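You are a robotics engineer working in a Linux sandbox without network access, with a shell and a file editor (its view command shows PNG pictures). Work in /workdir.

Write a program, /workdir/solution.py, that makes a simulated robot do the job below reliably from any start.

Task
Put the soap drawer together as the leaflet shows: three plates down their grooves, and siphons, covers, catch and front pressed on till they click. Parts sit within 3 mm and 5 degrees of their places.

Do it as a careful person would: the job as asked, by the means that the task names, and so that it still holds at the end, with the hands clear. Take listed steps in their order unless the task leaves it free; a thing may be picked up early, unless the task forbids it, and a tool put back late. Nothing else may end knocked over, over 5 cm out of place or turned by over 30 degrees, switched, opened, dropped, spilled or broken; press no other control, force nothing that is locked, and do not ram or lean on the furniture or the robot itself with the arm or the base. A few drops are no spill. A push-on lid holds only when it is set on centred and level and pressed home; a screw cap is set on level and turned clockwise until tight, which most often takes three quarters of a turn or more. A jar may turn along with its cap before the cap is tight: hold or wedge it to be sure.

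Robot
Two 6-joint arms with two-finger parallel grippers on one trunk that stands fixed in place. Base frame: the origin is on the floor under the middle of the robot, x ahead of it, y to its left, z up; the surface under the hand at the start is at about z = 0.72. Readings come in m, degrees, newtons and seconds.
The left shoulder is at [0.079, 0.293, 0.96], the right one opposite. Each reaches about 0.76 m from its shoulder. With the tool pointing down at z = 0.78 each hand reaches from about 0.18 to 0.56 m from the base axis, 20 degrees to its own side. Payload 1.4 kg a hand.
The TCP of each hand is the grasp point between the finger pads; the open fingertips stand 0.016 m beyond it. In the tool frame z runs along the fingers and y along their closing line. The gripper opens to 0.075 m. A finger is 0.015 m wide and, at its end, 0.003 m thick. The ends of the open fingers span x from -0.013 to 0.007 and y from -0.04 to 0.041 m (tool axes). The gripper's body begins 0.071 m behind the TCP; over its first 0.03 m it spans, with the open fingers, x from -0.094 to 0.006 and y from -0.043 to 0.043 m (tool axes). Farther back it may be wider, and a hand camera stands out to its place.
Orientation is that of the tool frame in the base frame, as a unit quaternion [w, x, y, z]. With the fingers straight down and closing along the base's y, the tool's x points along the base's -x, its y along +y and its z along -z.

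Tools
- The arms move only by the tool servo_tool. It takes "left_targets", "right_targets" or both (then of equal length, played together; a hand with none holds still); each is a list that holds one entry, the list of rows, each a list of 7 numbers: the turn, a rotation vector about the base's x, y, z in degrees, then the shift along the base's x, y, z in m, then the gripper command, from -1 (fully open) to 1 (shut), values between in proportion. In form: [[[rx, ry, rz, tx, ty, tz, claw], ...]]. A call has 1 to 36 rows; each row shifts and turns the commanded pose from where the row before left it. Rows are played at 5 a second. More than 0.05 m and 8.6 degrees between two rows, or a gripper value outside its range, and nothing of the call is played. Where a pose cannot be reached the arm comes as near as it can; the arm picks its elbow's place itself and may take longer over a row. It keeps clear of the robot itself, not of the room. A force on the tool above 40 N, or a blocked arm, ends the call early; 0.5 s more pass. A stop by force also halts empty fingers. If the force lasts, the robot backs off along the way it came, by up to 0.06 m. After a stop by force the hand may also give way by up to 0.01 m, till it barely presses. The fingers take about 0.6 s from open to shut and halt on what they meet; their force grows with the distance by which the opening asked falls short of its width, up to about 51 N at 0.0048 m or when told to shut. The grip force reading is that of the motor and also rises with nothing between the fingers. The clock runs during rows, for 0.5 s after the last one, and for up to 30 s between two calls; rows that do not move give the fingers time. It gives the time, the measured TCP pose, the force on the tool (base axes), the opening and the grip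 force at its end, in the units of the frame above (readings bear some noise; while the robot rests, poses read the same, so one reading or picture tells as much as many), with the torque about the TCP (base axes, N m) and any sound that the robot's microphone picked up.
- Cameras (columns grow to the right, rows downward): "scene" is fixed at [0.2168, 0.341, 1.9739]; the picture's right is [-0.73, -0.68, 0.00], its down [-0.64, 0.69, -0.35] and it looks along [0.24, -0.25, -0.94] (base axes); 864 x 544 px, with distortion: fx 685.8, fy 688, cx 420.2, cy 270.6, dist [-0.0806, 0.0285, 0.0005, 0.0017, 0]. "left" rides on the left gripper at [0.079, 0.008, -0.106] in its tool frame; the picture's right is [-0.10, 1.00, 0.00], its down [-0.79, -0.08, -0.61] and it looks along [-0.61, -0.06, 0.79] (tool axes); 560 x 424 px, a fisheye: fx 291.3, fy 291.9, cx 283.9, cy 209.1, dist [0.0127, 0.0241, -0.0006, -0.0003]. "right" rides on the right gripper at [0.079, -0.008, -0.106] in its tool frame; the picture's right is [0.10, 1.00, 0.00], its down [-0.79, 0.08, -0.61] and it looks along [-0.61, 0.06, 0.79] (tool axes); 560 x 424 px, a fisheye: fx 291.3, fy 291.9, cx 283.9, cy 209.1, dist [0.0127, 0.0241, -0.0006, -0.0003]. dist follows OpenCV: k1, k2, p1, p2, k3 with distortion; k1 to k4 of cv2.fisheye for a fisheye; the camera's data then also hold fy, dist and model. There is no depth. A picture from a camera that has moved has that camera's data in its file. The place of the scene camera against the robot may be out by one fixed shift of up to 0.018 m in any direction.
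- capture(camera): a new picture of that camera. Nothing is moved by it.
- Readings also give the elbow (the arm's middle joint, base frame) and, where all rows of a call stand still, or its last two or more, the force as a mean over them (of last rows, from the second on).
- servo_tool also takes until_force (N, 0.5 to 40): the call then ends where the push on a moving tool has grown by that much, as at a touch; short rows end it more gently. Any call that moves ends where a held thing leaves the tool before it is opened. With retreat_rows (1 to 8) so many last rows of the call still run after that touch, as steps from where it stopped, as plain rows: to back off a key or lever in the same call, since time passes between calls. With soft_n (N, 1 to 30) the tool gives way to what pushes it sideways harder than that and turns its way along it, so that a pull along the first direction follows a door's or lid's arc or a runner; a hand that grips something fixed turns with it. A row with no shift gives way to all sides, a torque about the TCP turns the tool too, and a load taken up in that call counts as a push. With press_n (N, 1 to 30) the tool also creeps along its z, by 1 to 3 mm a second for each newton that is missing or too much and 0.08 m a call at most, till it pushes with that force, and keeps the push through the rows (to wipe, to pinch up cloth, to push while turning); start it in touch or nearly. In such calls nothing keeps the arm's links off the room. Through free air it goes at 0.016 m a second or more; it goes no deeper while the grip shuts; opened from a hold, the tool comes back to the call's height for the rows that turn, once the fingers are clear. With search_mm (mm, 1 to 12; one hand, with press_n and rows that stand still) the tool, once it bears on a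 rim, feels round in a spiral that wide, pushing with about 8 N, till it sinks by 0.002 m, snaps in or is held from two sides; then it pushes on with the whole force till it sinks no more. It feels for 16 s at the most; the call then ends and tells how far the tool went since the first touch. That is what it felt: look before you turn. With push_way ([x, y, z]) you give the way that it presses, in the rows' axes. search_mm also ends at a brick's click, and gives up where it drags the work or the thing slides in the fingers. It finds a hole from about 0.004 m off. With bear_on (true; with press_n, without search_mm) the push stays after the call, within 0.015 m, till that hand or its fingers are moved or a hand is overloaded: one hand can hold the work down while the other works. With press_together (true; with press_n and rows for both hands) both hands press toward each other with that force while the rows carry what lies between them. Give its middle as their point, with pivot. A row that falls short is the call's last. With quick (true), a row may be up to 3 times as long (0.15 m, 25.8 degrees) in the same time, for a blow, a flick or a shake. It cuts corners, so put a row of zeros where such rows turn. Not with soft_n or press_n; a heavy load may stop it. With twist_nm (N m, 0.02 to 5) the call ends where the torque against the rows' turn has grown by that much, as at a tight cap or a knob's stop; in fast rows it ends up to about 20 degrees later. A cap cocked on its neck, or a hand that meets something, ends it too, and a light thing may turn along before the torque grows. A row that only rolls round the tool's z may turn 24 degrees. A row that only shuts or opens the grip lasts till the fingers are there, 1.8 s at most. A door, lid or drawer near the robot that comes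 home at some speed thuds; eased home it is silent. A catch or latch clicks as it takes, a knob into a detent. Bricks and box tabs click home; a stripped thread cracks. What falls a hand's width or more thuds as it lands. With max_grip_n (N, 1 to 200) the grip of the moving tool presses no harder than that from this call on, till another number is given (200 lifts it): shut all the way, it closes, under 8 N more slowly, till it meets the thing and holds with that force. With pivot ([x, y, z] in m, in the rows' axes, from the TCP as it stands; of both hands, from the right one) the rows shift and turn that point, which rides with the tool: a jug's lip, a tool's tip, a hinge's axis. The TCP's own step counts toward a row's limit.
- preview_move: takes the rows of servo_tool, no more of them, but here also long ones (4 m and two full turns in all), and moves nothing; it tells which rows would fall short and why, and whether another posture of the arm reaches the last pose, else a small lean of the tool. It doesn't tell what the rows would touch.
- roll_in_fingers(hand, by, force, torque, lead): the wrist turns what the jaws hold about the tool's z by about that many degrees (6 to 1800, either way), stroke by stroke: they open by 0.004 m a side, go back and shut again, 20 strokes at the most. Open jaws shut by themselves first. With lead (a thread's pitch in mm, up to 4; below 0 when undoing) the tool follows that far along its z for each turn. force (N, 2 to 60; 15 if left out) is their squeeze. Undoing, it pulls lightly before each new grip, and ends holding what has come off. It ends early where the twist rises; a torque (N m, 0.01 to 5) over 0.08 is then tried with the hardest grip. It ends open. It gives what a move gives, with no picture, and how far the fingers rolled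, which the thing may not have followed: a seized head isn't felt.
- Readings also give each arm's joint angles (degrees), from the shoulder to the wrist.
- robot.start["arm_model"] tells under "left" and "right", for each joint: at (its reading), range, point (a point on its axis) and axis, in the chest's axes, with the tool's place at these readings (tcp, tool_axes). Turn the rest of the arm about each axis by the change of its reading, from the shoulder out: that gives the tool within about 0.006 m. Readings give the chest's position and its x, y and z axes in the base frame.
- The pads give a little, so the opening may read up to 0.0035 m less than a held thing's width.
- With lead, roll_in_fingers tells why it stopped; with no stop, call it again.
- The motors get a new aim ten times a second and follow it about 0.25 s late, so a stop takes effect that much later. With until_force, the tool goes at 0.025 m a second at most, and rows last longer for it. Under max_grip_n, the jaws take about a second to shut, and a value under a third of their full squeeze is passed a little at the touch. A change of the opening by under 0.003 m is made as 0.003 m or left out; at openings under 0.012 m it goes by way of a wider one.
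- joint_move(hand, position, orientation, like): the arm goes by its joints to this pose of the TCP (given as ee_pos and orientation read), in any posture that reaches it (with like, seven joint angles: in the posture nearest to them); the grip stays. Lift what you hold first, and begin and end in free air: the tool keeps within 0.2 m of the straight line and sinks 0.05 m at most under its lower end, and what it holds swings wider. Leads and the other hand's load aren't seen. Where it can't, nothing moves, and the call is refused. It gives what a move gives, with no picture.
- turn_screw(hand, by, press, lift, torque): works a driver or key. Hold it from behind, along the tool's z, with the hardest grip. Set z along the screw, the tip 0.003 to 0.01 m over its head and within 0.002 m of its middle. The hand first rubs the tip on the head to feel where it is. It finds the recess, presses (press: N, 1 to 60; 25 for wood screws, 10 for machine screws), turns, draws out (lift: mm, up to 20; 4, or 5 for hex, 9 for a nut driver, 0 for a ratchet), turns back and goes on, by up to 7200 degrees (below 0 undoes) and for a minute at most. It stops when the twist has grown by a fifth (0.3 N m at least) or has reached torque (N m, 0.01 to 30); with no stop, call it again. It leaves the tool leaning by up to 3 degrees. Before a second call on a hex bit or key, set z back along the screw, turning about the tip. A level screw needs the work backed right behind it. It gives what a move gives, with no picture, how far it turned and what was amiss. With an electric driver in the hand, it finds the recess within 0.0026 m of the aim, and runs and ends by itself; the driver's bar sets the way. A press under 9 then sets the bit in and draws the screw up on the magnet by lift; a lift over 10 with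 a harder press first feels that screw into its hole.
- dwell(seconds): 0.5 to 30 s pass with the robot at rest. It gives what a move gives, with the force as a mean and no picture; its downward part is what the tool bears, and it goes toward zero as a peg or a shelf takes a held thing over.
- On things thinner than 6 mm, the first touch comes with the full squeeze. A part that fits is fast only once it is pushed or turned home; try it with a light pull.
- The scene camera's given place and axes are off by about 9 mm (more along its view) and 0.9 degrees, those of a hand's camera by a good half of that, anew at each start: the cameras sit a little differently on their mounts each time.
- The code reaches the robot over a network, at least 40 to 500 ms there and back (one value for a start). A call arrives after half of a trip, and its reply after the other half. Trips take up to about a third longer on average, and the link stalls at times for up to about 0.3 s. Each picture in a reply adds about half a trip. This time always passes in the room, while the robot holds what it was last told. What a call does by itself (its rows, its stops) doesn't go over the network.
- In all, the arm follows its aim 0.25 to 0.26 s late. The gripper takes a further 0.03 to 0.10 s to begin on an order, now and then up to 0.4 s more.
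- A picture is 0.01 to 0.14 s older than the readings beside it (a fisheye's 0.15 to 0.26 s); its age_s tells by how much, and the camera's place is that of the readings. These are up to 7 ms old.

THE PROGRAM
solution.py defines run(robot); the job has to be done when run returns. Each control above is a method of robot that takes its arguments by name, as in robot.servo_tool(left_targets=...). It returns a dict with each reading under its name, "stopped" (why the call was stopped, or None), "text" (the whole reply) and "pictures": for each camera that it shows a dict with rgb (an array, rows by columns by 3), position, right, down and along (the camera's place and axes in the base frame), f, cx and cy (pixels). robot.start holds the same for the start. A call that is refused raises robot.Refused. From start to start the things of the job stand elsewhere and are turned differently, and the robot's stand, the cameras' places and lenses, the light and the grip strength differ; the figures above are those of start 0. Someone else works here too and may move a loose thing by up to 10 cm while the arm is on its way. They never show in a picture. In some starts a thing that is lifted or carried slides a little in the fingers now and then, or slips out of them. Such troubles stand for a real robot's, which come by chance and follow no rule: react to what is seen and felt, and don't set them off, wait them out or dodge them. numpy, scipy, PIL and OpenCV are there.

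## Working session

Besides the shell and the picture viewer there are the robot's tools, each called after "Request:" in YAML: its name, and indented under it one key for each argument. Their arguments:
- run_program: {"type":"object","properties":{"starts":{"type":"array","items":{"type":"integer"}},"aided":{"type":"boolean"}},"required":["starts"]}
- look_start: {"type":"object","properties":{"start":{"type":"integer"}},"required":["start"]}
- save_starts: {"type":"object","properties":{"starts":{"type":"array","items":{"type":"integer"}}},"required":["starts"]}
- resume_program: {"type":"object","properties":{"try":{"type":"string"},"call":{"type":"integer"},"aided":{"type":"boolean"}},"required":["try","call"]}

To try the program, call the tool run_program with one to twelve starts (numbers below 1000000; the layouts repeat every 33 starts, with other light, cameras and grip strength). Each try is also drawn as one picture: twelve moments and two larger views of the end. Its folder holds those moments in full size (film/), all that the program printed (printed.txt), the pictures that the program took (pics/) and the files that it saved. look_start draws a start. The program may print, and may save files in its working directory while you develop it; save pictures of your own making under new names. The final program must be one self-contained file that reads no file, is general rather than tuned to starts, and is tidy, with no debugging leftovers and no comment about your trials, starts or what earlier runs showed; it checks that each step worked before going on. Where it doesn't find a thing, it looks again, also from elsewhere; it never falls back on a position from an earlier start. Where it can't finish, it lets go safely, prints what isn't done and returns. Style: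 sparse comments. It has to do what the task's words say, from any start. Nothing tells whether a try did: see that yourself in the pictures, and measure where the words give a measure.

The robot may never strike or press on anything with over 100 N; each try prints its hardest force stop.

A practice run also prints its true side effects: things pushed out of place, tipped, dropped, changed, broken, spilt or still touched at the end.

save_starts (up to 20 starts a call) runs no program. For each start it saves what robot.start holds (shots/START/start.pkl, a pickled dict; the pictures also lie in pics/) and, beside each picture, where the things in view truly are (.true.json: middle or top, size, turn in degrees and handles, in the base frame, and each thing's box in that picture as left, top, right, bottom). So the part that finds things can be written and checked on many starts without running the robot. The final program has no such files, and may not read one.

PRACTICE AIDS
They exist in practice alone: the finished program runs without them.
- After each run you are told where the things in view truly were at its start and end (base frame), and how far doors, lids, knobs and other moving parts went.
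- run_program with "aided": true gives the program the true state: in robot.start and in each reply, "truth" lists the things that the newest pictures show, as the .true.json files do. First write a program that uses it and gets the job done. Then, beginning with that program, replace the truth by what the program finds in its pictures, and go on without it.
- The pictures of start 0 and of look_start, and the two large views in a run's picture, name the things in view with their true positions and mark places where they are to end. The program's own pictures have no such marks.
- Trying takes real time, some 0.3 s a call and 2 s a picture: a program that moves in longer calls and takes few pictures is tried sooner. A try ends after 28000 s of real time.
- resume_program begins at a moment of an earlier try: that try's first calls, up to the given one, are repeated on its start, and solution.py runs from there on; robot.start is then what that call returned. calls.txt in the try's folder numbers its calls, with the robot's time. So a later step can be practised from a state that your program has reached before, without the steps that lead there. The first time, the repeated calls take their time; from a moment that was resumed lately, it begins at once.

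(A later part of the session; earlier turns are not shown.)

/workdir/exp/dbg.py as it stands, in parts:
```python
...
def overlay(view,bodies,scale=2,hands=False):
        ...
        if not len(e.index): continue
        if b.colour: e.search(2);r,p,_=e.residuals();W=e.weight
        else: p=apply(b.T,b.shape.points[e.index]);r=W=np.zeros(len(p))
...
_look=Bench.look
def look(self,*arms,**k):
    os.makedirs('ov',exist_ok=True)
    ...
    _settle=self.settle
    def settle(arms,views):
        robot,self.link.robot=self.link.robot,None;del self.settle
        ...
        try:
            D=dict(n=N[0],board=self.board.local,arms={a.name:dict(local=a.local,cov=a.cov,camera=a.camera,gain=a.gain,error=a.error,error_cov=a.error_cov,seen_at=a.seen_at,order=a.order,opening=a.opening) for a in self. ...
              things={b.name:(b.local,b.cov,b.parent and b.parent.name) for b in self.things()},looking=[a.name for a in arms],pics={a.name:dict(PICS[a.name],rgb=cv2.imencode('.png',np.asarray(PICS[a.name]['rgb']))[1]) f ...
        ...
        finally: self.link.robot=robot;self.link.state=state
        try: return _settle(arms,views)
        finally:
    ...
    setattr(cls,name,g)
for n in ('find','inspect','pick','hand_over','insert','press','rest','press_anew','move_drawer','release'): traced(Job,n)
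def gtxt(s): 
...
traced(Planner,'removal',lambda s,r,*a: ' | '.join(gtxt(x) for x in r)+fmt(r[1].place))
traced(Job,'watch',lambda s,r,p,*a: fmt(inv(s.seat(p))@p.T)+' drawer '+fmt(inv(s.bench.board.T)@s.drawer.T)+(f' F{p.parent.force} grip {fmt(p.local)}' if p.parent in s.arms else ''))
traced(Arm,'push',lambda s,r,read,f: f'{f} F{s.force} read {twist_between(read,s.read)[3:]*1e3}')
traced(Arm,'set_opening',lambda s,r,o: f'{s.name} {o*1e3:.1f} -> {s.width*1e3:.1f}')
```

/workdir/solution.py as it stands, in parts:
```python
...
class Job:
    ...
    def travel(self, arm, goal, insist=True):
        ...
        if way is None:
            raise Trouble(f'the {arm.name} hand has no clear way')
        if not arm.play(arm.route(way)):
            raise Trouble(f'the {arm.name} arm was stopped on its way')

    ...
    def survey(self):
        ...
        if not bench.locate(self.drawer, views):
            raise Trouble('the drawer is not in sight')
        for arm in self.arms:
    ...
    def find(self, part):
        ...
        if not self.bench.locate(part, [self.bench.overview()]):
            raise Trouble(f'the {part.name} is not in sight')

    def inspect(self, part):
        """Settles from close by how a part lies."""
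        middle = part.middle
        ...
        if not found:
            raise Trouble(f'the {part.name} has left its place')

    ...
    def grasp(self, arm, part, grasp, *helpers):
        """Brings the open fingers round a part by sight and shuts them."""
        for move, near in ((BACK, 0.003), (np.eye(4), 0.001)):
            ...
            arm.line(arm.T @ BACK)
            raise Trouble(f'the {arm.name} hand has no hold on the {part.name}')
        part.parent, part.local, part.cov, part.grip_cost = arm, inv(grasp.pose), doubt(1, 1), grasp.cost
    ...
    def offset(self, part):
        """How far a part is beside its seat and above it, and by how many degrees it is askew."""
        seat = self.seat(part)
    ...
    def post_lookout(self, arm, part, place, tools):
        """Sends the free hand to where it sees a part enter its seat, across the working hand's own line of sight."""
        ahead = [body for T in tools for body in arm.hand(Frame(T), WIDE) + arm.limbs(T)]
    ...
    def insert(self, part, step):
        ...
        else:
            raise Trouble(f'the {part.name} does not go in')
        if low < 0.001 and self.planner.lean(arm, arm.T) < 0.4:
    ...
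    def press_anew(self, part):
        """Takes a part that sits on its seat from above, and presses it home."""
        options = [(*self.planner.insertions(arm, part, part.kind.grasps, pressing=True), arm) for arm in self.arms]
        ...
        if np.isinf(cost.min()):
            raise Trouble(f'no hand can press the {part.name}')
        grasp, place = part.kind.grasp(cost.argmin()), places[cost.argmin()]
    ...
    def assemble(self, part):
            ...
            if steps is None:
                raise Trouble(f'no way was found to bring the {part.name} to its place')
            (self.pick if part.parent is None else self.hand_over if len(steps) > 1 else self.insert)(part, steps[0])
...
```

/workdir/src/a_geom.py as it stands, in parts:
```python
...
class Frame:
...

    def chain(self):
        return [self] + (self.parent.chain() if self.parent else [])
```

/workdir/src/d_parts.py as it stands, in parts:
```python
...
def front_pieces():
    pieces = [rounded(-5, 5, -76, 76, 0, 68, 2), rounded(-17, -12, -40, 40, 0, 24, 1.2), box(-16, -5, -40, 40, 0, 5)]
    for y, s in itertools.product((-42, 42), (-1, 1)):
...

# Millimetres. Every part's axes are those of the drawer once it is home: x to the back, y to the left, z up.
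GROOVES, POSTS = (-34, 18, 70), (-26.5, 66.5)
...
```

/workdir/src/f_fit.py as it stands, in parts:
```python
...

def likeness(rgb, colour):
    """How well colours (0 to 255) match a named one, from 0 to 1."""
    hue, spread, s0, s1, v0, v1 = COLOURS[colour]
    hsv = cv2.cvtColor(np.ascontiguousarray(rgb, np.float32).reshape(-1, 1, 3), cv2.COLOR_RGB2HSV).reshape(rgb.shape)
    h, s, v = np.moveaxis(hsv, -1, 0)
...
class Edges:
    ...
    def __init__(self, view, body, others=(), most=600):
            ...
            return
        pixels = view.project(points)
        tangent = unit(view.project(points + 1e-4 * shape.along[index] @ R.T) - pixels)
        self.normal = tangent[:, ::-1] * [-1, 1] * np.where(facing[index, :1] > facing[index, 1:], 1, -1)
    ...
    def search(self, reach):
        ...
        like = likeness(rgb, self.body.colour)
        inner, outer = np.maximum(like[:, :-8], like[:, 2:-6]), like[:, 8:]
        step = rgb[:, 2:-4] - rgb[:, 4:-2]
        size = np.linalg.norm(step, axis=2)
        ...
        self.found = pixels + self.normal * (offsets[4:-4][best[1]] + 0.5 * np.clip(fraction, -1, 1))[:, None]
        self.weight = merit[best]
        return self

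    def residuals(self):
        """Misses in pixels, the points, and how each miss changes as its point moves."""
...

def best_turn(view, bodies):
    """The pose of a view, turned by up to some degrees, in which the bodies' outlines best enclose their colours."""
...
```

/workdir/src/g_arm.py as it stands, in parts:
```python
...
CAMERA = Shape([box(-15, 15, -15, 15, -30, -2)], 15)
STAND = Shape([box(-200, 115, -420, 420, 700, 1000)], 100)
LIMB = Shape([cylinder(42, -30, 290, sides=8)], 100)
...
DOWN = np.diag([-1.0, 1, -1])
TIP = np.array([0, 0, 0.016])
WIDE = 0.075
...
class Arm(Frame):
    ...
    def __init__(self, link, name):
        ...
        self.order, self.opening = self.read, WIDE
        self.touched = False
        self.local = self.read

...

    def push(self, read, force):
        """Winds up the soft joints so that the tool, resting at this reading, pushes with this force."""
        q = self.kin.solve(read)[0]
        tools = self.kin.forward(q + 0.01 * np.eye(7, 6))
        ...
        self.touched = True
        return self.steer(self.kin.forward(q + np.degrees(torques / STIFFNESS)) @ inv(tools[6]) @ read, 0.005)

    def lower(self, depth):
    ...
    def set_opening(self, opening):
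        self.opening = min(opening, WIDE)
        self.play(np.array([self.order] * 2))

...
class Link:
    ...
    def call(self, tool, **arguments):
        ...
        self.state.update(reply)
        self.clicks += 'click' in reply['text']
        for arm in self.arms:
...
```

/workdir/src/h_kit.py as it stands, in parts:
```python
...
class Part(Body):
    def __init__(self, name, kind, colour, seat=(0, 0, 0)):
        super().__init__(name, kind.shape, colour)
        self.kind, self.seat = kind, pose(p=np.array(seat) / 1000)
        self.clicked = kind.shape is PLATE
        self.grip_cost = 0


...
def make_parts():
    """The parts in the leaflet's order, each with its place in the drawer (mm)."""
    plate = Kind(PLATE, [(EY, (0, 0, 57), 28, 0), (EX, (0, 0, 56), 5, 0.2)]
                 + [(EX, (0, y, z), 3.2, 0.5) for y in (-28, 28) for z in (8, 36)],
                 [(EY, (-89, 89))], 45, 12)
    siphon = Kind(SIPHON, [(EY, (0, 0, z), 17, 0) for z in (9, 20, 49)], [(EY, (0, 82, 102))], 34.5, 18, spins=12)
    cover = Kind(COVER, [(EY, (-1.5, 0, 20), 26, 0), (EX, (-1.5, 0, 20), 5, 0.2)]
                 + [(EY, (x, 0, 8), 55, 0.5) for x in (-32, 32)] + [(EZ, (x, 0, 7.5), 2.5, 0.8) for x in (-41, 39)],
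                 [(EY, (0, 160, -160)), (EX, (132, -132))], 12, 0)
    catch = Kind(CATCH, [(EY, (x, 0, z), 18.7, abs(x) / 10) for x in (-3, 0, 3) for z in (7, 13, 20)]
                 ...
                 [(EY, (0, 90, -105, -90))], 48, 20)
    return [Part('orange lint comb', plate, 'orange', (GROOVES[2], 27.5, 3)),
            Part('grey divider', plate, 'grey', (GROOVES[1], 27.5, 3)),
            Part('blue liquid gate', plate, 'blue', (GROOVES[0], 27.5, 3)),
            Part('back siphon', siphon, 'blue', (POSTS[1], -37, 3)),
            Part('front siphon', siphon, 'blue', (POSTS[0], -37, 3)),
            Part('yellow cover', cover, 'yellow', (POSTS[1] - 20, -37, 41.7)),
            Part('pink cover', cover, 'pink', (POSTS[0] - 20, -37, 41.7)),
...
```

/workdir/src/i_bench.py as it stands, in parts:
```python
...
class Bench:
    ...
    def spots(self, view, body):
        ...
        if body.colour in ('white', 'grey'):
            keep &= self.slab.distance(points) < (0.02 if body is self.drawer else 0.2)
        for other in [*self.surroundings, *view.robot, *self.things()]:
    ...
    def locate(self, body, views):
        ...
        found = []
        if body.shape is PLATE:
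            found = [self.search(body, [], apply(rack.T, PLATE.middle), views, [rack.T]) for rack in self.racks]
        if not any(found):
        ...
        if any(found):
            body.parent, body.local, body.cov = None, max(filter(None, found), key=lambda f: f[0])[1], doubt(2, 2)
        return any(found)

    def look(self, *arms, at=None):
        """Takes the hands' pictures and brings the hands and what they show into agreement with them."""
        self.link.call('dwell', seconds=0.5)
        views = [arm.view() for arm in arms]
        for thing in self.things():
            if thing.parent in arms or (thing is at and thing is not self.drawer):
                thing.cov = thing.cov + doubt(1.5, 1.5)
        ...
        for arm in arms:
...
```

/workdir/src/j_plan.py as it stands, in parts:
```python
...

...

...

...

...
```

View /workdir/tmp/a.png

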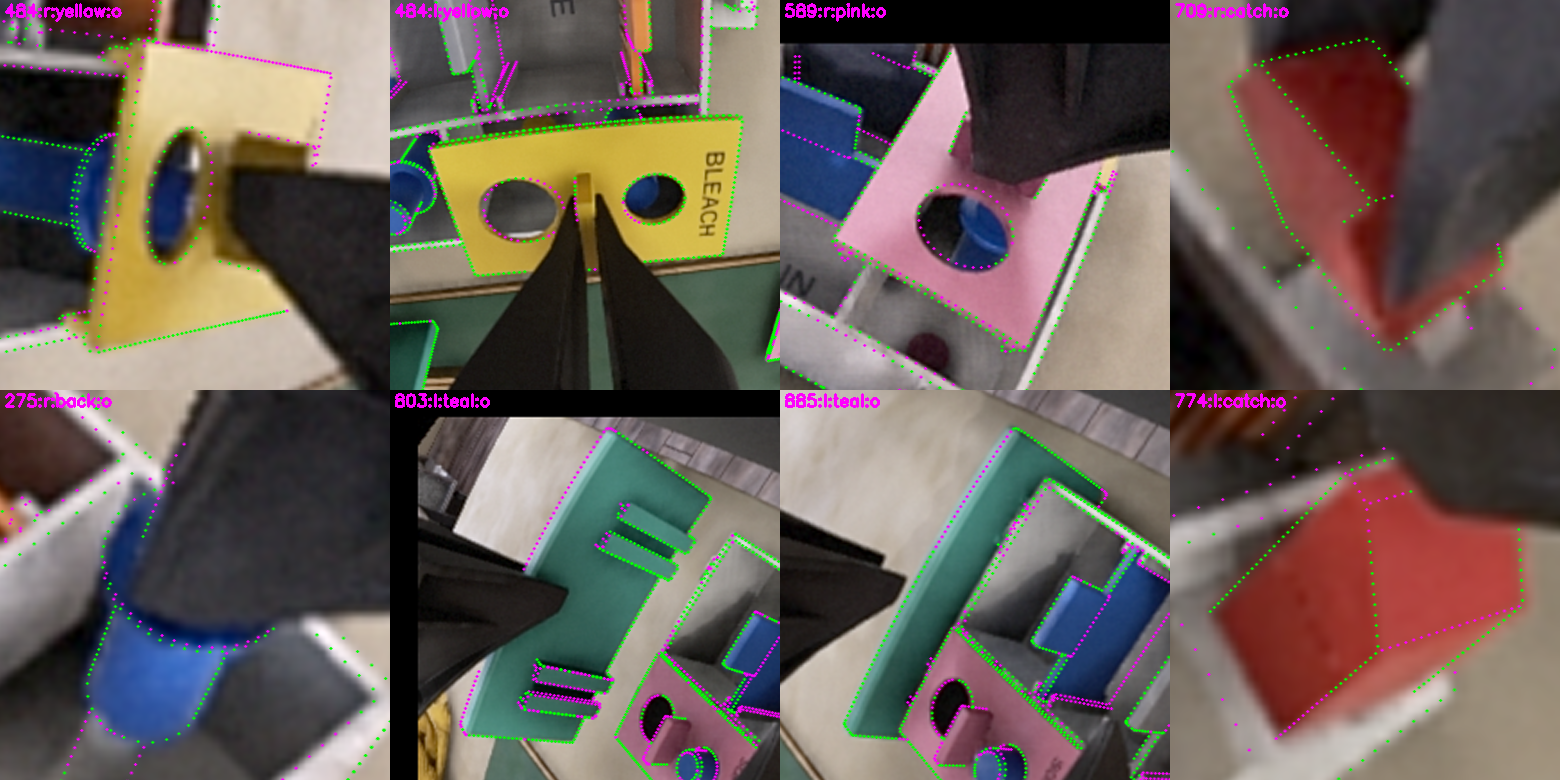

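```bash
cd /workdir
cat > /tmp/e.py <<'EOF'
import sys; sys.path.insert(0,'/workdir/tools')
from ed import *
sub('a','''    def chain(self):''','''    def loosen(self, degrees, millimetres, centre=None):
        """Adds doubt, for turns about a point of the parent frame."""
        lever = np.eye(6)
        if centre is not None:
            lever[3:, :3] = np.cross(np.eye(3), self.local[:3, 3] - centre).T
        self.cov = self.cov + lever @ doubt(degrees, millimetres) @ lever.T

    def chain(self):''')
between('d','PLATE =','FRONT =','''PLATE = plate_shape(0, [])
GATE = plate_shape(5.4, [(-31, 4), (31, 4)])
COMB = plate_shape(34, [(-31, 4), (31, 4)] + [(y, 1.6) for y in range(-21, 22, 7)])
COVER = Shape([box(-45.8, 45.8, -27.5, 27.5, 5.7, 9), rounded(-3.9, 1.1, -13, 13, 7, 25, 1)]
              + [np.vstack([box(-44, 44, 23 * s, 25.8 * s, 2.5, 5.7), box(-44, 44, 23 * s, 24 * s, 0, 5.7)]) for s in (-1, 1)],
              holes=[(20, 9, 10), (-24, 9, 13)])
SIPHON = Shape([np.vstack([cylinder(8.55, 0, 55.2), cylinder(7, 0, 57)]),
                np.vstack([cylinder(13.1, 33.6, 34.8), cylinder(8, 32.2, 36.2)])], 1.5)
CATCH = Shape([prism([(7.45, 0), (-7.45, 0), (-7.45, 31.2), (-4, 31.2), (7.45, 21.6)], -9.45, 9.45)], 1)
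''')
sub('d','# Millimetres.','''def plate_shape(gap, legs):
    pieces = [box(-1.6, 1.6, -35, 35, gap, 44), rounded(-2.4, 2.4, -13.8, 13.8, 43, 64, 1)]
    return Shape(pieces + [box(-1.6, 1.6, y - half, y + half, 0, gap + 1) for y, half in legs])


# Millimetres.''')
sub('d','rounded(-5, 5, -76, 76, 0, 68, 2), rounded(-17, -12, -40, 40, 0, 24, 1.2), box(-16, -5,','rounded(-4.8, 5, -76, 76, 0, 68, 2), rounded(-16.7, -12.5, -40, 40, 0, 24, 1.2), box(-16, -4.8,')

sub('f','''def likeness(rgb, colour):
    """How well colours (0 to 255) match a named one, from 0 to 1."""
    hue, spread, s0, s1, v0, v1 = COLOURS[colour]
''','''def likeness(rgb, colour, glare=1):
    """How well colours (0 to 255) match a named one, from 0 to 1. With glare, paler and brighter ones pass too."""
    hue, spread, s0, s1, v0, v1 = COLOURS[colour]
    s0, v1 = s0 / glare, v1 * glare ** 0.6
''')
sub('f','''        inner, outer = np.maximum(like[:, :-8], like[:, 2:-6]), like[:, 8:]
''','''        loose = np.maximum(like, 0.6 * likeness(rgb, self.body.colour, glare=2))
        inner, outer = np.maximum(loose[:, :-8], loose[:, 2:-6]), like[:, 8:]
        if self.body.colour == 'grey':
            blue = rgb[..., 2] / (rgb[..., 1] + 5)
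            outer = outer * np.clip(1 - (blue[:, :-8] - blue[:, 8:]) / 0.1, 0, 1)
''')
sub('f',"        self.weight = merit[best]\n","        self.weight, self.reach = merit[best], reach\n")
sub('f',"        pixels = view.project(points)\n        tangent","        self.found = pixels = view.project(points)\n        tangent")
between('f','    def residuals(self):','def best_turn','''    def residuals(self, frees=()):
        """Misses in pixels, and how they change with the twist of each free frame."""
        points = apply(self.body.T, self.body.shape.points[self.index])
        miss = ((self.view.project(points + 1e-5 * np.eye(4, 3)[:, None]) - self.found) * self.normal).sum(-1)
        slope, J = (miss[:3] - miss[3]).T / 1e-5, np.zeros((len(points), 6 * len(frees)))
        for k, frame in enumerate(frees):
            sign = (frame in self.body.chain()) - (frame in self.view.chain())
            if sign:
                axes = sign * (frame.parent.T[:3, :3] if frame.parent else np.eye(3))
                J[:, 6 * k:6 * k + 6] = np.c_[np.cross(points - frame.T[:3, 3], slope) @ axes, slope @ axes]
        return miss[3], J


Match = namedtuple('Match', 'share due')


def fit(frees, views, bodies, reaches, others=(), guesses=None):
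    """Moves the free frames, each within its covariance, till the bodies' edges lie on those in the pictures."""
    starts = [f.local for f in frees]
    for frame, local in (guesses or {}).items():
        frame.local = local
    prior = block_diag(*[f.cov for f in frees])
    stiffness = np.linalg.inv(prior)
    for reach in reaches:
        groups = [Edges(v, b, [*bodies, *others, *v.robot]) for v in views for b in bodies]
        groups = [e for e in groups if len(e.index)]
        for e in groups:
            J = e.residuals(frees)[1]
            e.search(min(reach, 3 + int(3 * np.sqrt((J @ prior * J).sum(1).max()))))
        for _ in range(3):
            H, g = stiffness.copy(), stiffness @ np.concatenate([twist_between(s, f.local) for s, f in zip(starts, frees)])
            for e in groups:
                miss, J = e.residuals(frees)
                w = e.weight * np.where(e.outline | (e.reach < 6), 1, 0.1) / (1 + (2 * miss / e.reach) ** 2) ** 2
                w *= min(1, 100 / len(w)) / (0.3 + 0.08 * reach) ** 2
                H += J.T @ (J * w[:, None])
                g += J.T @ (w * miss)
            for f, step in zip(frees, np.linalg.solve(H, -g).reshape(-1, 6)):
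                f.local = nudged(f.local, step)
    cov = np.linalg.inv(H)
    for k, f in enumerate(frees):
        f.cov = cov[6 * k:6 * k + 6, 6 * k:6 * k + 6]
    return groups


def match(groups):
    """How many edge points should show plainly, and the share of them that do."""
    met = [((np.abs(e.residuals()[0]) < 1.2) & (e.weight > 0.1))[e.outline | (e.lit != 0)] for e in groups]
    met = np.concatenate(met + [[False]])
    return Match(met.mean(), len(met))


''')

sub('g',"STAND = Shape([box(-200, 115, -420, 420, 700, 1000)], 100)",'''BERTH = Shape([box(-120, 33, -71, 71, -115, -45), cylinder(65, -260, -85, -44, sides=8), box(-15, 110, -35, 35, -160, -90)], 100)
STAND = [Shape([piece], 100) for piece in (box(-200, 182, -420, 420, 700, 872), *(cylinder(85, 800, 975, 60, y, 8) for y in (-300, 300)))]''')
sub('g',"TIP = np.array([0, 0, 0.016])","TIP, PADS = EZ * 0.016, EZ * 0.008")
sub('g','''        self.touched = False
        self.local''','''        self.touched, self.grip = False, None
        self.local''')
sub('g','''    def push(self, read, force):
        """Winds up the soft joints so that the tool, resting at this reading, pushes with this force."""
        q = self.kin.solve(read)[0]''','''    def push(self, order, force):
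        """Winds up the soft joints so that the tool, which rests on something at this command, pushes by that much more."""
        q = self.kin.solve(order)[0]''')
sub('g','''@ inv(tools[6]) @ read, 0.005)
''','''@ inv(tools[6]) @ order, 0.004)
''')
sub('g',"self.clicks += 'click' in reply['text']","self.clicks += any(line.startswith('heard') and ('snap' in line or 'click' in line) for line in reply['text'].splitlines())")

sub('h','''    def __init__(self, name, kind, colour, seat=(0, 0, 0)):
        super().__init__(name, kind.shape, colour)''','''    def __init__(self, name, kind, colour, seat=(0, 0, 0), shape=None):
        super().__init__(name, shape or kind.shape, colour)''')
sub('h',"(GROOVES[2], 27.5, 3))","(GROOVES[2], 27.5, 3), COMB)")
sub('h',"(GROOVES[0], 27.5, 3))","(GROOVES[0], 27.5, 3), GATE)")
sub('h',"-37, 3))","-37, 7))",2)
sub('h',"-37, 41.7))","-37, 42))",2)
sub('h',"-107.5","-108.1")
sub('h',"34.5, 18, spins","30.5, 14, spins")
sub('h',"(132, -132))], 12, 0)","(132, -132))], 16.5, 0)")
sub('h',"48, 20)","50, 20)")
sub('h',"(0, 0, 57), 28, 0)","(0, 0, 57), 27.6, 0)")
sub('h',"for y in (-28, 28) for z in (8, 36)]","for y in (-30, 30) for z in (8, 38)]")
sub('h',"18.7","18.9",2); sub('h',"14.6","14.9",2); sub('h',"(x, 0, 7.5), 2.5, 0.8)","(x, 0, 7.4), 3.3, 0.8)")
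sub('h',"for z in (9, 20, 49)]","for z in (9, 20, 50)]")

sub('i','''        if body.shape is PLATE:
''','''        if body.kind.shape is PLATE:
''')
sub('i',"doubt(2, 2)\n        return any(found)","doubt(2, 2)\n            body.astray = False\n        return any(found)")
sub('i',"(0.02 if body is self.drawer else 0.2)","(0.02 if self.drawer.local is None else 0.25)")
between('i','''        for thing in self.things():
            if thing.parent in arms or''','''        for arm in arms:
            arm.expect()''','''        for thing in self.things():
            if thing.parent in arms:
                thing.loosen(*(([0.5, 1, 0.5], [0.3, 0.2, 0.6]) if thing.parent.touched else (0.3, 0.2)), PADS)
            elif thing.parent is None:
                pushed = thing is self.drawer and any(arm.touched for arm in arms)
                thing.loosen(*(([0, 0, 2], [3, 3, 0]) if pushed else ([0, 0, 0.4], [0.7, 0.7, 0])), thing.middle)
''')
between('i','    def look(self','        """Takes','    def look(self, *arms, at=None):\n')
sub('i','groups = self.settle(arms, views)','groups = self.settle(arms, views, at)')
between('i','    def settle(',None,'''    def settle(self, arms, views, at=None):
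        things = [thing for thing in self.things() if thing.chain()[-1] not in set(self.arms) - set(arms)]
        before = {frame: (frame.local, frame.cov) for frame in [*arms, *things]}
        rough, retried = any(np.trace(arm.cov[:3, :3]) > np.radians(2.5) ** 2 for arm in arms), []
        for _ in range(6):
            for frame, state in before.items():
                frame.local, frame.cov = state
            anchors = [self.board] + [thing for thing in things if thing.chain()[-1] not in arms]
            guesses = {arm: best_turn(view, anchors) @ inv(arm.camera) for arm, view in zip(arms, views) if rough}
            groups = fit([*arms, *things], views, [self.board, *things], [24, 20, 16] * rough + [12, 8, 5, 3, 2], self.fixtures, guesses)
            if not all(self.firm([e for e in groups if e.view is view and e.body in anchors], rough) for view in views):
                if rough:
                    break
                rough = True
                continue
            settled = True
            for thing in list(things):
                share, due = match([e for e in groups if e.body is thing])
                if due > 25 and share < 0.5 and thing in (at, self.drawer) and thing not in retried:
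                    retried.append(thing)
                    if self.refit(thing, views, share):
                        before[thing], thing.astray, settled = (thing.local, doubt(1, 1)), False, False
                        break
                if due > 25:
                    thing.astray = share < 0.25
                    if thing.astray:
                        things.remove(thing)
                        settled = False
            if settled:
                return groups
        for frame, state in before.items():
            frame.local, frame.cov = state
        raise Trouble("the hands' pictures don't show what they should")

    @staticmethod
    def firm(groups, rough):
        share, due = match(groups)
        return due < 80 or share > 0.45 or (not rough and any(m.due > 60 and m.share > 0.6 for m in (match([e]) for e in groups)))

    def refit(self, thing, views, share):
        """Looks for a thing that has slid a little, and tells whether it was found."""
        held, start = thing.parent in self.arms, thing.local
        thing.cov = doubt(1, 0.5)
        if held:
            thing.loosen([3, 15, 3], [4, 0, 4], PADS)
        else:
            thing.loosen(*((5, 4) if thing.parent else ([0, 0, 8], [8, 8, 0])), apply(start, thing.shape.middle))
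        cov, others, found = thing.cov, self.things() + self.fixtures, [(max(0.55, share + 0.15), start)]
        for twist in np.random.default_rng(0).multivariate_normal(np.zeros(6), cov, 12) * np.linspace(0, 1.5, 12)[:, None]:
            thing.local, thing.cov = start, cov
            share, due = match(fit([thing], views, [thing], [16, 10, 6, 3, 2], others, {thing: nudged(start, twist)}))
            found.append((share * (due > 25), thing.local))
        thing.local = max(found, key=lambda f: f[0])[1]
        thing.cov = doubt(0.3, 0.3)
        return thing.local is not start
''')

sub('j',"[Body('stand', STAND, None, np.eye(4))]","[Body('stand', shape, None, np.eye(4)) for shape in STAND]")
sub('j',"return arm.other.bodies() + self.load(arm.other)","return arm.other.bodies() + self.load(arm.other) + [Body('berth', BERTH, None, arm.other.T)]")
sub('j',"def free(self, arm, tools, obstacles, loaded=True):","def free(self, arm, tools, obstacles, loaded=True, floor=TABLE):")
sub('j',"clearance(apply(tools, points), room, obstacles), clearance(arm.forearm(tools), 0.045, obstacles))","clearance(apply(tools, points), room, obstacles, floor), clearance(arm.forearm(tools), 0.045, obstacles))")
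sub('j',"uniform(-0.5, -0.15, count)","uniform(-0.5, -0.2, count)")
sub('j',"cost += 3 * np.abs(unit(ways[:, :2]) @ unit(across[:2]))","cost += 3 * (unit(ways[:, :2]) @ unit(across[:2])) ** 2")
sub('j',"> 0.02)][:40]","> 0.012)][:80]")
sub('j',"blocking = self.obstacles() + arm.other.bodies()","blocking = self.obstacles() + arm.other.bodies() + [body for body in avoid if body.shape is not BERTH]")
sub('j',"cost[k] += 5 * np.any","cost[k] += 8 * np.any")
between('j','    def picks(','    def lean(','''    def picks(self, arm, part):
        grasps = part.kind.grasps
        (wide, _, places), (narrow, _, _) = (self.rate(arm, part, part.T, grasps, 0.03, spare, slack)
                                             for spare, slack in ((TAKING, 0), (LEAVING, 0.0015)))
        cost = np.minimum(wide, narrow + 4)
        return cost.min(0) + grasps.cost, places[cost.argmin(0)]

    def opening(self, arm, part, grasp):
        """How far the fingers can open round a part."""
        openings = opening_for(grasp.width, np.linspace(TAKING, LEAVING, 5))
        points, room = arm.points(openings)
        clear = clearance(apply(part.T @ grasp.pose, points), room, self.obstacles(part))
        return openings[np.minimum(clear, 0.001).argmax()]

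''')
sub('j',"+ 2000 * slack)","+ 2000 * slack * (part.parent is arm))")
sub('j','''            hand = giver.hand(Frame(given.pose @ given_move), given_width)
''','''            hand = giver.hand(Frame(given.pose @ given_move), given_width) + [Body('berth', BERTH, None, given.pose @ given_move)]
''')
sub('j',"[0.27, -0.12, 0.79], [0.42, 0.12, 0.95]","[0.36, -0.15, 0.78], [0.54, 0.15, 0.92]")
sub('j',"8 * (middles[:, 2] - 0.79) + 10 * np.abs(middles[:, 0] - 0.32)","8 * (middles[:, 2] - 0.78) + 10 * np.maximum(0, 0.46 - middles[:, 0])")
sub('j',"limbs, loaded=False) - 0.02)","limbs, loaded=False) - 0.03)")
sub('j',"cost = 10 * (x + np.abs(y)) + np.abs(yaw - 90) / 100 + 5 * tightness(clear)","cost = 10 * (np.abs(x - 0.32) + np.abs(y)) + np.abs(yaw - 90) / 100 + 2 * tightness(clear)")
sub('j','    def removal(self, thing, places):','''    def parking(self, part):
        """A place on the board where a held part can be put down as it is gripped."""
        arm, count = part.parent, 1500
        R = rot(EZ, self.random.uniform(0, 360, count)) @ self.random.choice(part.kind.rests, count)
        xy = apply(self.bench.board.T, self.random.uniform([-0.1, -0.25, 0], [0, 0.25, 0], (count, 3))) - R @ part.shape.middle
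        places = pose(R, np.c_[xy[:, :2], BOARD_TOP - (R[:, 2] @ part.shape.corners.T).min(1)])
        tools = shifted(places, EZ * 0.008) @ inv(part.local)
        cost = strain(arm.solve(shifted(tools, EZ * 0.03))[1]) + tightness(self.free(arm, tools, self.obstacles()))
        return places[cost.argmin()] if np.isfinite(cost.min()) else part.came_from

    def removal(self, thing, places):''')
sub('h',"        self.grip_cost = 0\n","        self.grip_cost, self.came_from = 0, None\n")
EOF
python3 /tmp/e.py; cat > src/k_job.py <<'EOF'
class Hands:
    """The moves that the job is made of. Each checks itself, and raises Trouble if it didn't work."""

    def __init__(self, robot):
        self.link = Link(robot)
        self.bench = Bench(self.link)
        self.planner = Planner(self.bench)
        self.arms, self.parts, self.drawer = self.link.arms, self.bench.parts, self.bench.drawer

    def travel(self, arm, goal, insist=True):
        planner = self.planner
        way = planner.way(arm, goal, planner.obstacles() + planner.rival(arm))
        if way is None and insist:
            self.rest(arm.other)
            way = planner.way(arm, goal, planner.obstacles() + planner.rival(arm))
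        if way is None:
            raise Trouble(f'the {arm.name} hand has no clear way')
        if not arm.play(arm.route(way)):
            raise Trouble(f'the {arm.name} arm was stopped on its way')

    def rest(self, arm):
        goal = pose(rot(EZ, 50 * arm.side) @ DOWN, (0.22, 0.54 * arm.side, 0.94))
        if gap(arm.T, goal)[0] > 0.05:
            self.travel(arm, goal, insist=False)

    def make_room(self, arm, tools):
        if self.planner.free(arm, np.array(tools), self.planner.rival(arm), floor=0).min() < 0.03:
            self.rest(arm.other)

    def observe(self, arm, points, distance, **wishes):
        goal = self.planner.vantage(arm, points, distance, **wishes)
        if goal is not None:
            self.travel(arm, goal, insist=False)

    def two_views(self, arm, points, distance, lowest=0):
        views, across = [], None
        for _ in range(2):
            self.observe(arm, points, distance, across=across, lowest=lowest)
            views += self.bench.look(arm)[0]
            across = points.mean(0) - views[-1].T[:3, 3]
        return views

    def post_lookout(self, arm, part, place, tools):
        """Sends the free hand to where it sees a part enter its seat, across the working hand's own line of sight."""
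        width = opening_for(arm.width, LEAVING)
        ahead = [body for T in tools for body in arm.hand(Frame(T), width) + arm.limbs(T) + [Body('berth', BERTH, None, T)]]
        points = apply(place, part.shape.points[::len(part.shape.points) // 24])
        arm.other.set_opening(WIDE)
        self.observe(arm.other, points, 0.14 + part.shape.radius, across=points.mean(0) - (tools[0] @ arm.camera)[:3, 3], avoid=ahead)

    def watch(self, part, *arms):
        if part.parent in self.arms and part.parent.width < 0.4 * part.parent.grip:
            raise Trouble(f'the {part.name} has slipped out')
        self.bench.look(*arms, at=part)
        if part.astray:
            raise Trouble(f'the {part.name} is not where it should be')

    def approach(self, arm, part, grasp):
        self.make_room(arm, [part.T @ grasp.pose, part.T @ grasp.pose @ BACK])
        arm.set_opening(self.planner.opening(arm, part, grasp))
        self.travel(arm, part.T @ grasp.pose @ BACK)

    def grasp(self, arm, part, grasp, *helpers):
        """Brings the open fingers round a part by sight and shuts them."""
        for move, near in ((BACK, 0.003), (np.eye(4), 0.0015)):
            for turn in range(4):
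                self.watch(part, arm, *helpers)
                distance, angle = gap(arm.T, part.T @ grasp.pose @ move)
                if turn == 3 or (distance < near * (1 + turn / 3) and angle < 2.5):
                    break
                arm.nudge(part.T @ grasp.pose @ move, 0.85)
            if move is BACK:
                arm.nudge(part.T @ grasp.pose, step=0.007)
        miss = twist_between(np.eye(4), inv(arm.T) @ part.T @ grasp.pose)
        arm.set_opening(0)
        if not -0.004 < arm.width - grasp.width < 0.003 or arm.width < 0.0005:
            arm.set_opening(opening_for(grasp.width, LEAVING))
            raise Trouble(f'the {arm.name} hand has no hold on the {part.name}')
        part.parent, part.local = arm, nudged(np.eye(4), miss * [0, 1, 0, 1, 0, 1]) @ inv(grasp.pose)
        part.cov, part.grip_cost, arm.grip = doubt(0.1, 0.1), grasp.cost, arm.width
        part.loosen(1.5, [1, 0.5, 1], PADS)

    def pick(self, part, step):
        arm, grasp, part.T = step
        self.approach(arm, part, grasp)
        inside = part is not self.drawer and self.drawer.distance(part.middle[None] * [1, 1, 0] + EZ * TABLE)[0] < 0.01
        self.grasp(arm, part, grasp)
        part.came_from = part.T
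        arm.nudge(shifted(arm.T, EZ * (0.065 if inside else 0.03)), step=0.007)
        self.watch(part, arm)

    def release(self, part, support, place):
        """Lets go of a part, which should then come to rest at this place."""
        arm, part.parent = part.parent, support
        part.T = place
        arm.set_opening(opening_for(arm.width, LEAVING))
        arm.nudge(arm.T @ BACK, step=0.007)
        arm.touched = True

    def put_down(self, part, place):
        arm = part.parent
        self.make_room(arm, [place @ inv(part.local)])
        self.travel(arm, shifted(place, EZ * 0.025) @ inv(part.local))
        self.bench.look(arm, at=part)
        arm.nudge(shifted(place, EZ * 0.006) @ inv(part.local))
        arm.lower(0.016)
        self.release(part, None, pose(rot(EZ, heading(part.T @ inv(place))) @ place[:3, :3], (*part.T[:2, 3], place[2, 3])))
        part.cov = doubt([0.05, 0.05, 2], [3, 3, 0.1])
        self.watch(part, arm)

    def hand_over(self, part, step):
        giver, (taker, grasp, place) = part.parent, step
        self.make_room(giver, [place @ inv(part.local)])
        self.travel(giver, place @ inv(part.local))
        self.watch(part, giver)
        taker.set_opening(opening_for(grasp.width))
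        self.travel(taker, part.T @ grasp.pose @ BACK, insist=False)
        self.grasp(taker, part, grasp, giver)
        giver.set_opening(opening_for(giver.width))
        giver.nudge(giver.T @ BACK @ BACK, step=0.01)
        taker.touched = True
        self.watch(part, taker, giver)

    def seat(self, part, shift=0):
        T = self.drawer.T @ shifted(part.seat, shift)
        return T @ pose(rot(EZ, heading(inv(T) @ part.T))) if part.shape is SIPHON else T

    def offset(self, part, shift=0):
        """How far a part is beside its seat and above it, and by how many degrees it is askew."""
        if self.drawer.astray:
            raise Trouble('the drawer has moved')
        seat = self.seat(part, shift)
        x, y, z = apply(inv(seat), part.T[:3, 3])
        return np.hypot(x, y), z, gap(seat, part.T)[1]

    def align(self, arm, part, shift):
        unloaded = arm.force[2]
        for turn in range(7):
            self.watch(part, arm, arm.other)
            beside, above, askew = self.offset(part, shift)
            if (beside < 0.0005 + 0.0001 * turn and askew < 1 + 0.2 * turn and above < 0.004) or arm.force[2] > unloaded + 12:
                break
            arm.nudge(self.seat(part, shift) @ inv(part.local), 1 if above > 0.008 else 0.6)

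    def sink(self, arm, part, aim, low):
        """Lowers an aligned part, at first by a little, and tells whether it has gone in."""
        travel = part.kind.travel
        for height in sorted({travel - 0.007, max(travel - 0.016, low), low}, reverse=True):
            arm.nudge(self.seat(part, aim + EZ * height) @ inv(part.local))
            arm.touched = True
            self.watch(part, arm, arm.other)
            beside, above, askew = self.offset(part)
            if above > height + 0.004 or beside > 0.0025 or askew > 4:
                return above < max(travel - 0.012, 0.004) and beside < 0.0025 and askew < 4
        return True

    def insert(self, part, step):
        arm, grasp, place = step
        travel, low, clicks = part.kind.travel, place[2, 3] - self.seat(part)[2, 3], self.link.clicks
        seated, entry = place @ grasp.pose, shifted(place, EZ * (travel - low))
        hover = shifted(entry @ grasp.pose, EZ * 0.02)
        self.make_room(arm, [seated, hover, seated @ BACK])
        self.travel(arm, hover)
        self.post_lookout(arm, part, blend(entry, place, 0.15), [entry @ grasp.pose, seated @ BACK])
        for attempt in range(7):
            aim = self.planner.random.normal(0, 0.0002 * attempt, 3) * [1, 1, 0]
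            self.align(arm, part, aim + EZ * (travel + 0.004))
            aligned = arm.order
            if self.sink(arm, part, aim, low) or self.link.clicks > clicks:
                break
            arm.steer(shifted(aligned, EZ * 0.004), 0.005)
        else:
            raise Trouble(f'the {part.name} does not go in')
        part.clicked |= self.link.clicks > clicks
        if low < 0.001 and self.planner.lean(arm, arm.T) < 0.5:
            self.press(arm, part)
        self.leave(arm, part)

    def press(self, arm, part):
        """Pushes harder and harder till the part clicks."""
        clicks, order = self.link.clicks, arm.order
        for newtons in range(5, 46, 5):
            if part.clicked or arm.force[2] > 34 or not arm.push(order, -EZ * newtons):
                break
            part.clicked |= self.link.clicks > clicks
        arm.steer(order, 0.005)
        part.clicked |= self.link.clicks > clicks

    def leave(self, arm, part):
        if arm.force[2] > 6:
            arm.steer(shifted(arm.order, EZ * min(arm.force[2], 20) / 3000))
        self.release(part, self.drawer, self.seat(part))
        part.cov = doubt(0.5, [0.3, 0.3, 1.5])
        self.bench.look(arm, arm.other, at=part)

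    def press_anew(self, part):
        """Takes a part that sits on its seat from above, and presses it home."""
        options = [(*self.planner.insertions(arm, part, part.kind.grasps, pressing=True), arm) for arm in self.arms]
        cost, places, arm = min(options, key=lambda option: option[0].min())
        if np.isinf(cost.min()):
            raise Trouble(f'no hand can press the {part.name}')
        grasp, place = part.kind.grasp(cost.argmin()), places[cost.argmin()]
        part.T = part.T @ inv(self.seat(part)) @ place
        self.approach(arm, part, grasp)
        self.post_lookout(arm, part, place, [place @ grasp.pose])
        self.grasp(arm, part, grasp, arm.other)
        self.press(arm, part)
        self.leave(arm, part)


class Job(Hands):
    def survey(self):
        bench = self.bench
        for arm in self.arms:
            for x, y in ((0.29, 0.28), (0.3, 0.15), (0.28, 0.4)):
                self.travel(arm, pose(rot(EY, 22) @ DOWN, (x, y * arm.side, 0.81)))
                if arm.calibrate():
                    break
            self.rest(arm)
        views = [bench.overview()]
        if not bench.locate(self.drawer, views):
            raise Trouble('the drawer is not in sight')
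        for arm in self.arms:
            self.observe(arm, apply(self.drawer.T, box(-0.1, 0.1, -0.07, 0.07, 0.05, 0.05)), 0.3, lowest=0.86)
            arm.gain = white_balance(self.link.picture(arm.name))
            views += bench.look(arm)[0]
            views += self.two_views(arm, apply(bench.board.T, box(-0.12, 0.02, 0.02 * arm.side, 0.28 * arm.side, 0.05, 0.05)), 0.26, 0.85)
            self.rest(arm)
        bench.recentre(views)
        for part in self.parts:
            bench.locate(part, views)

    def find(self, things):
        """Looks for things that are missing: from above, and then with the hands from all round."""
        bench, free = self.bench, [arm for arm in self.arms if not self.bench.held(arm)]
        for arm in free:
            self.rest(arm)
        for thing in set(things) - {self.drawer}:
            thing.local = None
        view = bench.overview()
        things = [thing for thing in things if not bench.locate(thing, [view])]
        for arm, (x, y) in itertools.product(free, ((0.32, 0.03), (0.35, 0.3), (0.55, 0.1), (0.55, 0.35))):
            if things:
                views = self.two_views(arm, box(-0.07, 0.07, -0.07, 0.07, 0, 0) + [x, y * arm.side, 0.74], 0.25, 0.84)
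                things = [thing for thing in things if not (bench.locate(thing, views) or bench.locate(thing, views[::-1]))]
                self.rest(arm)

    def inspect(self, part):
        """Settles from close by how a part lies."""
        middle = part.middle
        if any(np.less(gap(part.T, rack.T), (0.006, 10)).all() for rack in self.bench.racks):
            return
        arm = self.arms[int(middle[1] < 0)]
        self.rest(arm.other)
        arm.set_opening(WIDE)
        views = self.two_views(arm, apply(part.T, part.shape.points[::len(part.shape.points) // 12]), 0.12 + part.shape.radius, 0.79)
        found = self.bench.search(part, part.kind.rests, middle, views)
        part.local, part.cov, part.astray = found and found[1], doubt(0.5, 0.5), False
        if not found:
            raise Trouble(f'the {part.name} has left its place')
        if self.seated(part):
            part.attach(self.drawer)

    def seated(self, part):
        beside, above, askew = self.offset(part)
        return not part.astray and beside < 0.0025 and above < (0.0025 if part.clicked else 0.01) and askew < 4

    def move_drawer(self, places):
        if self.drawer.parent is None:
            pick, put = self.planner.removal(self.drawer, places)
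            self.pick(self.drawer, pick)
            places = [put.place]
        self.put_down(self.drawer, places[0])

    def assemble(self, part):
        missing = [p for p in self.parts if p.parent is None and (p.astray and p.local is not None or p is part and p.local is None)]
        if missing:
            self.find(missing)
        if part.local is None:
            raise Trouble(f'the {part.name} is not in sight')
        if part.parent is None:
            self.inspect(part)
        for _ in range(6):
            if part.parent is not self.drawer:
                steps = self.planner.plan(part)
                if steps is None:
                    if part.parent:
                        self.put_down(part, self.planner.parking(part))
                    raise Trouble(f'no way was found to bring the {part.name} to its place')
                (self.pick if part.parent is None else self.hand_over if len(steps) > 1 else self.insert)(part, steps[0])
        for _ in range(2):
            if not part.clicked and self.seated(part):
                self.press_anew(part)
        if not self.seated(part):
            part.attach(None)
            part.astray = False
            raise Trouble(f'the {part.name} does not sit right')

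    def recover(self):
        """Gets the hands clear and takes stock of what they hold and of the drawer."""
        bench = self.bench
        for arm in self.arms:
            load = bench.held(arm)
            if load and arm.width < 0.4 * arm.grip:
                load.attach(None)
                load.astray = True
        for arm in sorted(self.arms, key=lambda arm: bench.held(arm) is not None):
            if self.planner.free(arm, arm.T, self.planner.obstacles() + self.planner.rival(arm)) < 0.015:
                arm.line(shifted(arm.T, EZ * 0.05) if bench.held(arm) else arm.T @ BACK)
        if self.drawer.local is not None and self.drawer.parent is None:
            self.find([self.drawer])
        for load in filter(None, map(bench.held, self.arms)):
            if load.astray and load is not self.drawer:
                self.put_down(load, self.planner.parking(load))

    def attempt(self, step, *arguments):
        for tries in range(8):
            try:
                if tries:
                    self.recover()
                return step(*arguments)
            except Trouble as trouble:
                last = trouble
        raise last

    def work(self):
        self.attempt(self.survey)
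        self.attempt(lambda: self.move_drawer(self.planner.workplaces()))
        home = self.drawer.came_from
        for part in self.parts:
            self.attempt(self.assemble, part)
        self.attempt(self.move_drawer, [pose(rot(EZ, heading(home)), (*home[:2, 3], BOARD_TOP))])

    def stand_back(self):
        for load in filter(None, map(self.bench.held, self.arms)):
            self.put_down(load, self.planner.parking(load))
        for arm in self.arms:
            self.rest(arm)


def run(robot):
    job = Job(robot)
    for stage in (job.work, lambda: job.attempt(job.stand_back)):
        try:
            stage()
        except Trouble as trouble:
            print(f'Stopped: {trouble}.')
    undone = [part.name for part in job.parts if part.parent is not job.drawer or not part.clicked]
    print('Not done: ' + ', '.join(undone) if undone else 'The soap drawer is put together.')
EOF
cat > /tmp/e.py <<'EOF'
import sys; sys.path.insert(0,'/workdir/tools')
from ed import *
for f in ('exp/dbg.py','tools/overlay.py'):
    sub(f,"r,p,_=e.residuals();","r=e.residuals()[0];p=apply(b.T,b.shape.points[e.index]);")
sub('tools/zoom.py',"m,P,_=e.residuals()","m=e.residuals()[0];P=apply(b.T,b.shape.points[e.index])")
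sub('exp/dbg.py',"def settle(arms,views):","def settle(arms,views,at=None):")
sub('exp/dbg.py',"_settle(arms,views)","_settle(arms,views,at)")
sub('exp/dbg.py',"D=dict(n=N[0],","D=dict(n=N[0],at=at and at.name,")
sub('exp/dbg.py',"'move_drawer','release')","'move_drawer','put_down','recover')")
sub('exp/dbg.py',"traced(Job,'watch',lambda s,r,p,*a: fmt(inv(s.seat(p))@p.T)+' drawer '+fmt(inv(s.bench.board.T)@s.drawer.T)+(f' F{p.parent.force} grip {fmt(p.local)}' if p.parent in s.arms else ''))",
"""traced(Job,'offset',lambda s,r,p,*a: fmt(inv(s.seat(p))@p.T)+' drawer '+fmt(s.drawer.T)+(f' F{p.parent.force} grip {fmt(p.local)}' if p.parent in s.arms else ''))
traced(Job,'sink',lambda s,r,*a: r)
traced(Bench,'refit',lambda s,r,t,v,sh: f'{t.name} {sh:.2f} {r}')
traced(Bench,'locate',lambda s,r,t,v: f'{t.name} {r and fmt(t.T)}')
traced(Job,'assemble',lambda s,r,p: 'DONE '+p.name+f' clicked {p.clicked} t={s.link.state["clock"]:.0f}')
def _init(self,*a): Exception.__init__(self,*a);say('TROUBLE',*a)
Trouble.__init__=_init
_ov=Bench.overview
def overview(self):
    v=_ov(self);os.makedirs('ov',exist_ok=True);cv2.imwrite(f'ov/{N[0]:04d}_scene.jpg',overlay(v,[self.board]+self.things()));return v
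Bench.overview=overview""")
sub('exp/dbg.py',"read {twist_between(read,s.read)[3:]*1e3}","")
sub('tools/dry.py',"""    rel=job.release
    def release(arm,part,support):
        rel(arm,part,support)
        if support: part.T=job.seat(part)
    job.release=release
""","")
sub('tools/dry.py',"job.looks=0;","job.looks=0;job.drawer.astray=False;")
sub('g','''        self.opening = min(opening, WIDE)
        self.play(np.array([self.order] * 2))''','''        if opening != self.opening:
            self.opening = opening
            self.play(np.array([self.order] * 2))''')
EOF
python3 /tmp/e.py; cd tools; export OMP_NUM_THREADS=1 OPENBLAS_NUM_THREADS=1 && (python3 dry.py 0 1 2 3 4 9 10 11 > /tmp/d1.txt 2>&1 & python3 dry.py 12 13 14 15 24 26 27 31 > /tmp/d2.txt 2>&1; wait; cat /tmp/d1.txt /tmp/d2.txt | sed 's/com:.*gat:[^ ]* [^ ]*//')
```

```text
0 dra:r58/23  sip:l17/32 l17/53 sip:l17/37 l17/45 cov:l5/8 l5/8 cov:l5/8 l5/8 cat:l19/37 l19/53 fro:r68/15 l10/60 l10/8 dra:r58/23 | 1855 rows 199 calls 180 pics 16s
1 dra:r58/23  sip:l17/37 l17/45 sip:l17/8 r17/64 r17/0 cov:l5/8 l5/8 cov:l5/8 l5/8 cat:l19/45 r19/49 r19/15 fro:r10/8 r10/8 dra:r58/23 | 1840 rows 203 calls 181 pics 17s
2 dra:r58/23  sip:l17/36 l17/60 sip:l17/3 r17/76 r17/15 cov:l5/8 l5/8 cov:l5/8 l5/8 cat:l19/8 l19/8 fro:r10/8 r10/8 dra:r58/23 | 1885 rows 198 calls 174 pics 17s
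3 dra:r58/23  sip:l17/15 l17/15 sip:l17/3 r17/70 r17/15 cov:l5/8 l5/8 cov:l5/8 l5/8 cat:l19/8 l19/8 fro:r10/8 r10/8 dra:r58/23 | 1802 rows 194 calls 174 pics 19s
4 dra:r58/23  sip:r17/30 l17/65 l17/15 sip:l17/15 r17/75 r17/30 cov:l5/8 l5/8 cov:l5/8 l5/8 cat:l15/23 r19/83 r19/23 fro:r10/8 r10/8 dra:r58/23 | 1913 rows 211 calls 188 pics 18s
9 dra:r58/23  sip:r17/27 l17/74 l17/15 sip:l17/29 l17/53 cov:l5/8 l5/8 cov:l5/8 l5/8 cat:l19/0 r19/63 r19/0 fro:r10/15 r10/15 dra:r58/23 | 1920 rows 205 calls 181 pics 17s
10 dra:r58/23  sip:l17/30 r17/40 r17/15 sip:l17/3 r17/33 r17/15 cov:l5/8 l5/8 cov:l5/8 l5/8 cat:l15/0 l15/0 fro:r68/15 l10/54 l10/8 dra:r58/23 | 2033 rows 219 calls 194 pics 18s
11 dra:r58/38  sip:r17/30 l17/37 l17/15 sip:l17/19 r17/69 r17/30 cov:l5/8 l5/8 cov:l5/8 l5/8 cat:l15/23 r19/60 r19/23 fro:r68/15 l10/59 l10/8 dra:r58/38 | 2047 rows 218 calls 195 pics 19s
12 dra:r58/23  sip:l17/47 l17/60 sip:l17/8 r17/45 r17/0 cov:l5/8 l5/8 cov:l5/8 l5/8 cat:l19/45 r19/60 r19/0 fro:l68/40 r10/57 r10/0 dra:r58/23 | 2093 rows 211 calls 188 pics 20s
13 dra:r58/23  TROUBLE no way was found to bring the back siphon to its place assemble | 488 rows 55 calls 52 pics 3s
14 dra:r58/23  sip:l17/38 r17/81 r17/15 sip:l17/12 r17/80 r17/15 cov:l5/8 l5/8 cov:l5/8 l5/8 cat:l19/45 r19/55 r19/23 fro:r68/17 l10/62 l10/8 dra:r58/23 | 2121 rows 222 calls 195 pics 19s
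15 dra:r58/23  sip:l17/32 l17/53 sip:l17/8 r17/59 r17/15 cov:l5/8 l5/8 cov:l5/8 l5/8 cat:l19/45 r19/59 r19/0 fro:l68/21 r10/75 r10/15 dra:r58/23 | 1882 rows 209 calls 188 pics 20s
24 dra:r58/23  sip:l17/52 l17/30 sip:l17/44 l17/38 cov:l5/8 l5/8 cov:l5/8 l5/8 cat:l15/0 l15/0 fro:r68/30 l10/64 l10/15 dra:r58/23 | 1799 rows 191 calls 174 pics 15s
26 dra:r58/38  sip:l17/37 l17/45 sip:l17/5 r17/51 r17/8 cov:l5/8 l5/8 cov:l5/8 l5/8 cat:l19/8 l19/8 fro:l68/21 r10/65 r10/8 dra:r58/38 | 2048 rows 214 calls 187 pics 20s
27 dra:r58/23  sip:l17/36 l17/60 sip:l17/3 r17/76 r17/15 cov:l5/8 l5/8 cov:l5/8 l5/8 cat:l19/8 l19/8 fro:r10/8 r10/8 dra:r58/23 | 1828 rows 197 calls 174 pics 19s
31 dra:r58/23  sip:r17/38 l17/73 l17/15 sip:l17/20 l17/68 cov:l5/8 l5/8 cov:l5/8 l5/8 cat:l19/8 l19/8 fro:r68/15 l10/58 l10/8 dra:r58/23 | 1855 rows 200 calls 181 pics 18s
```

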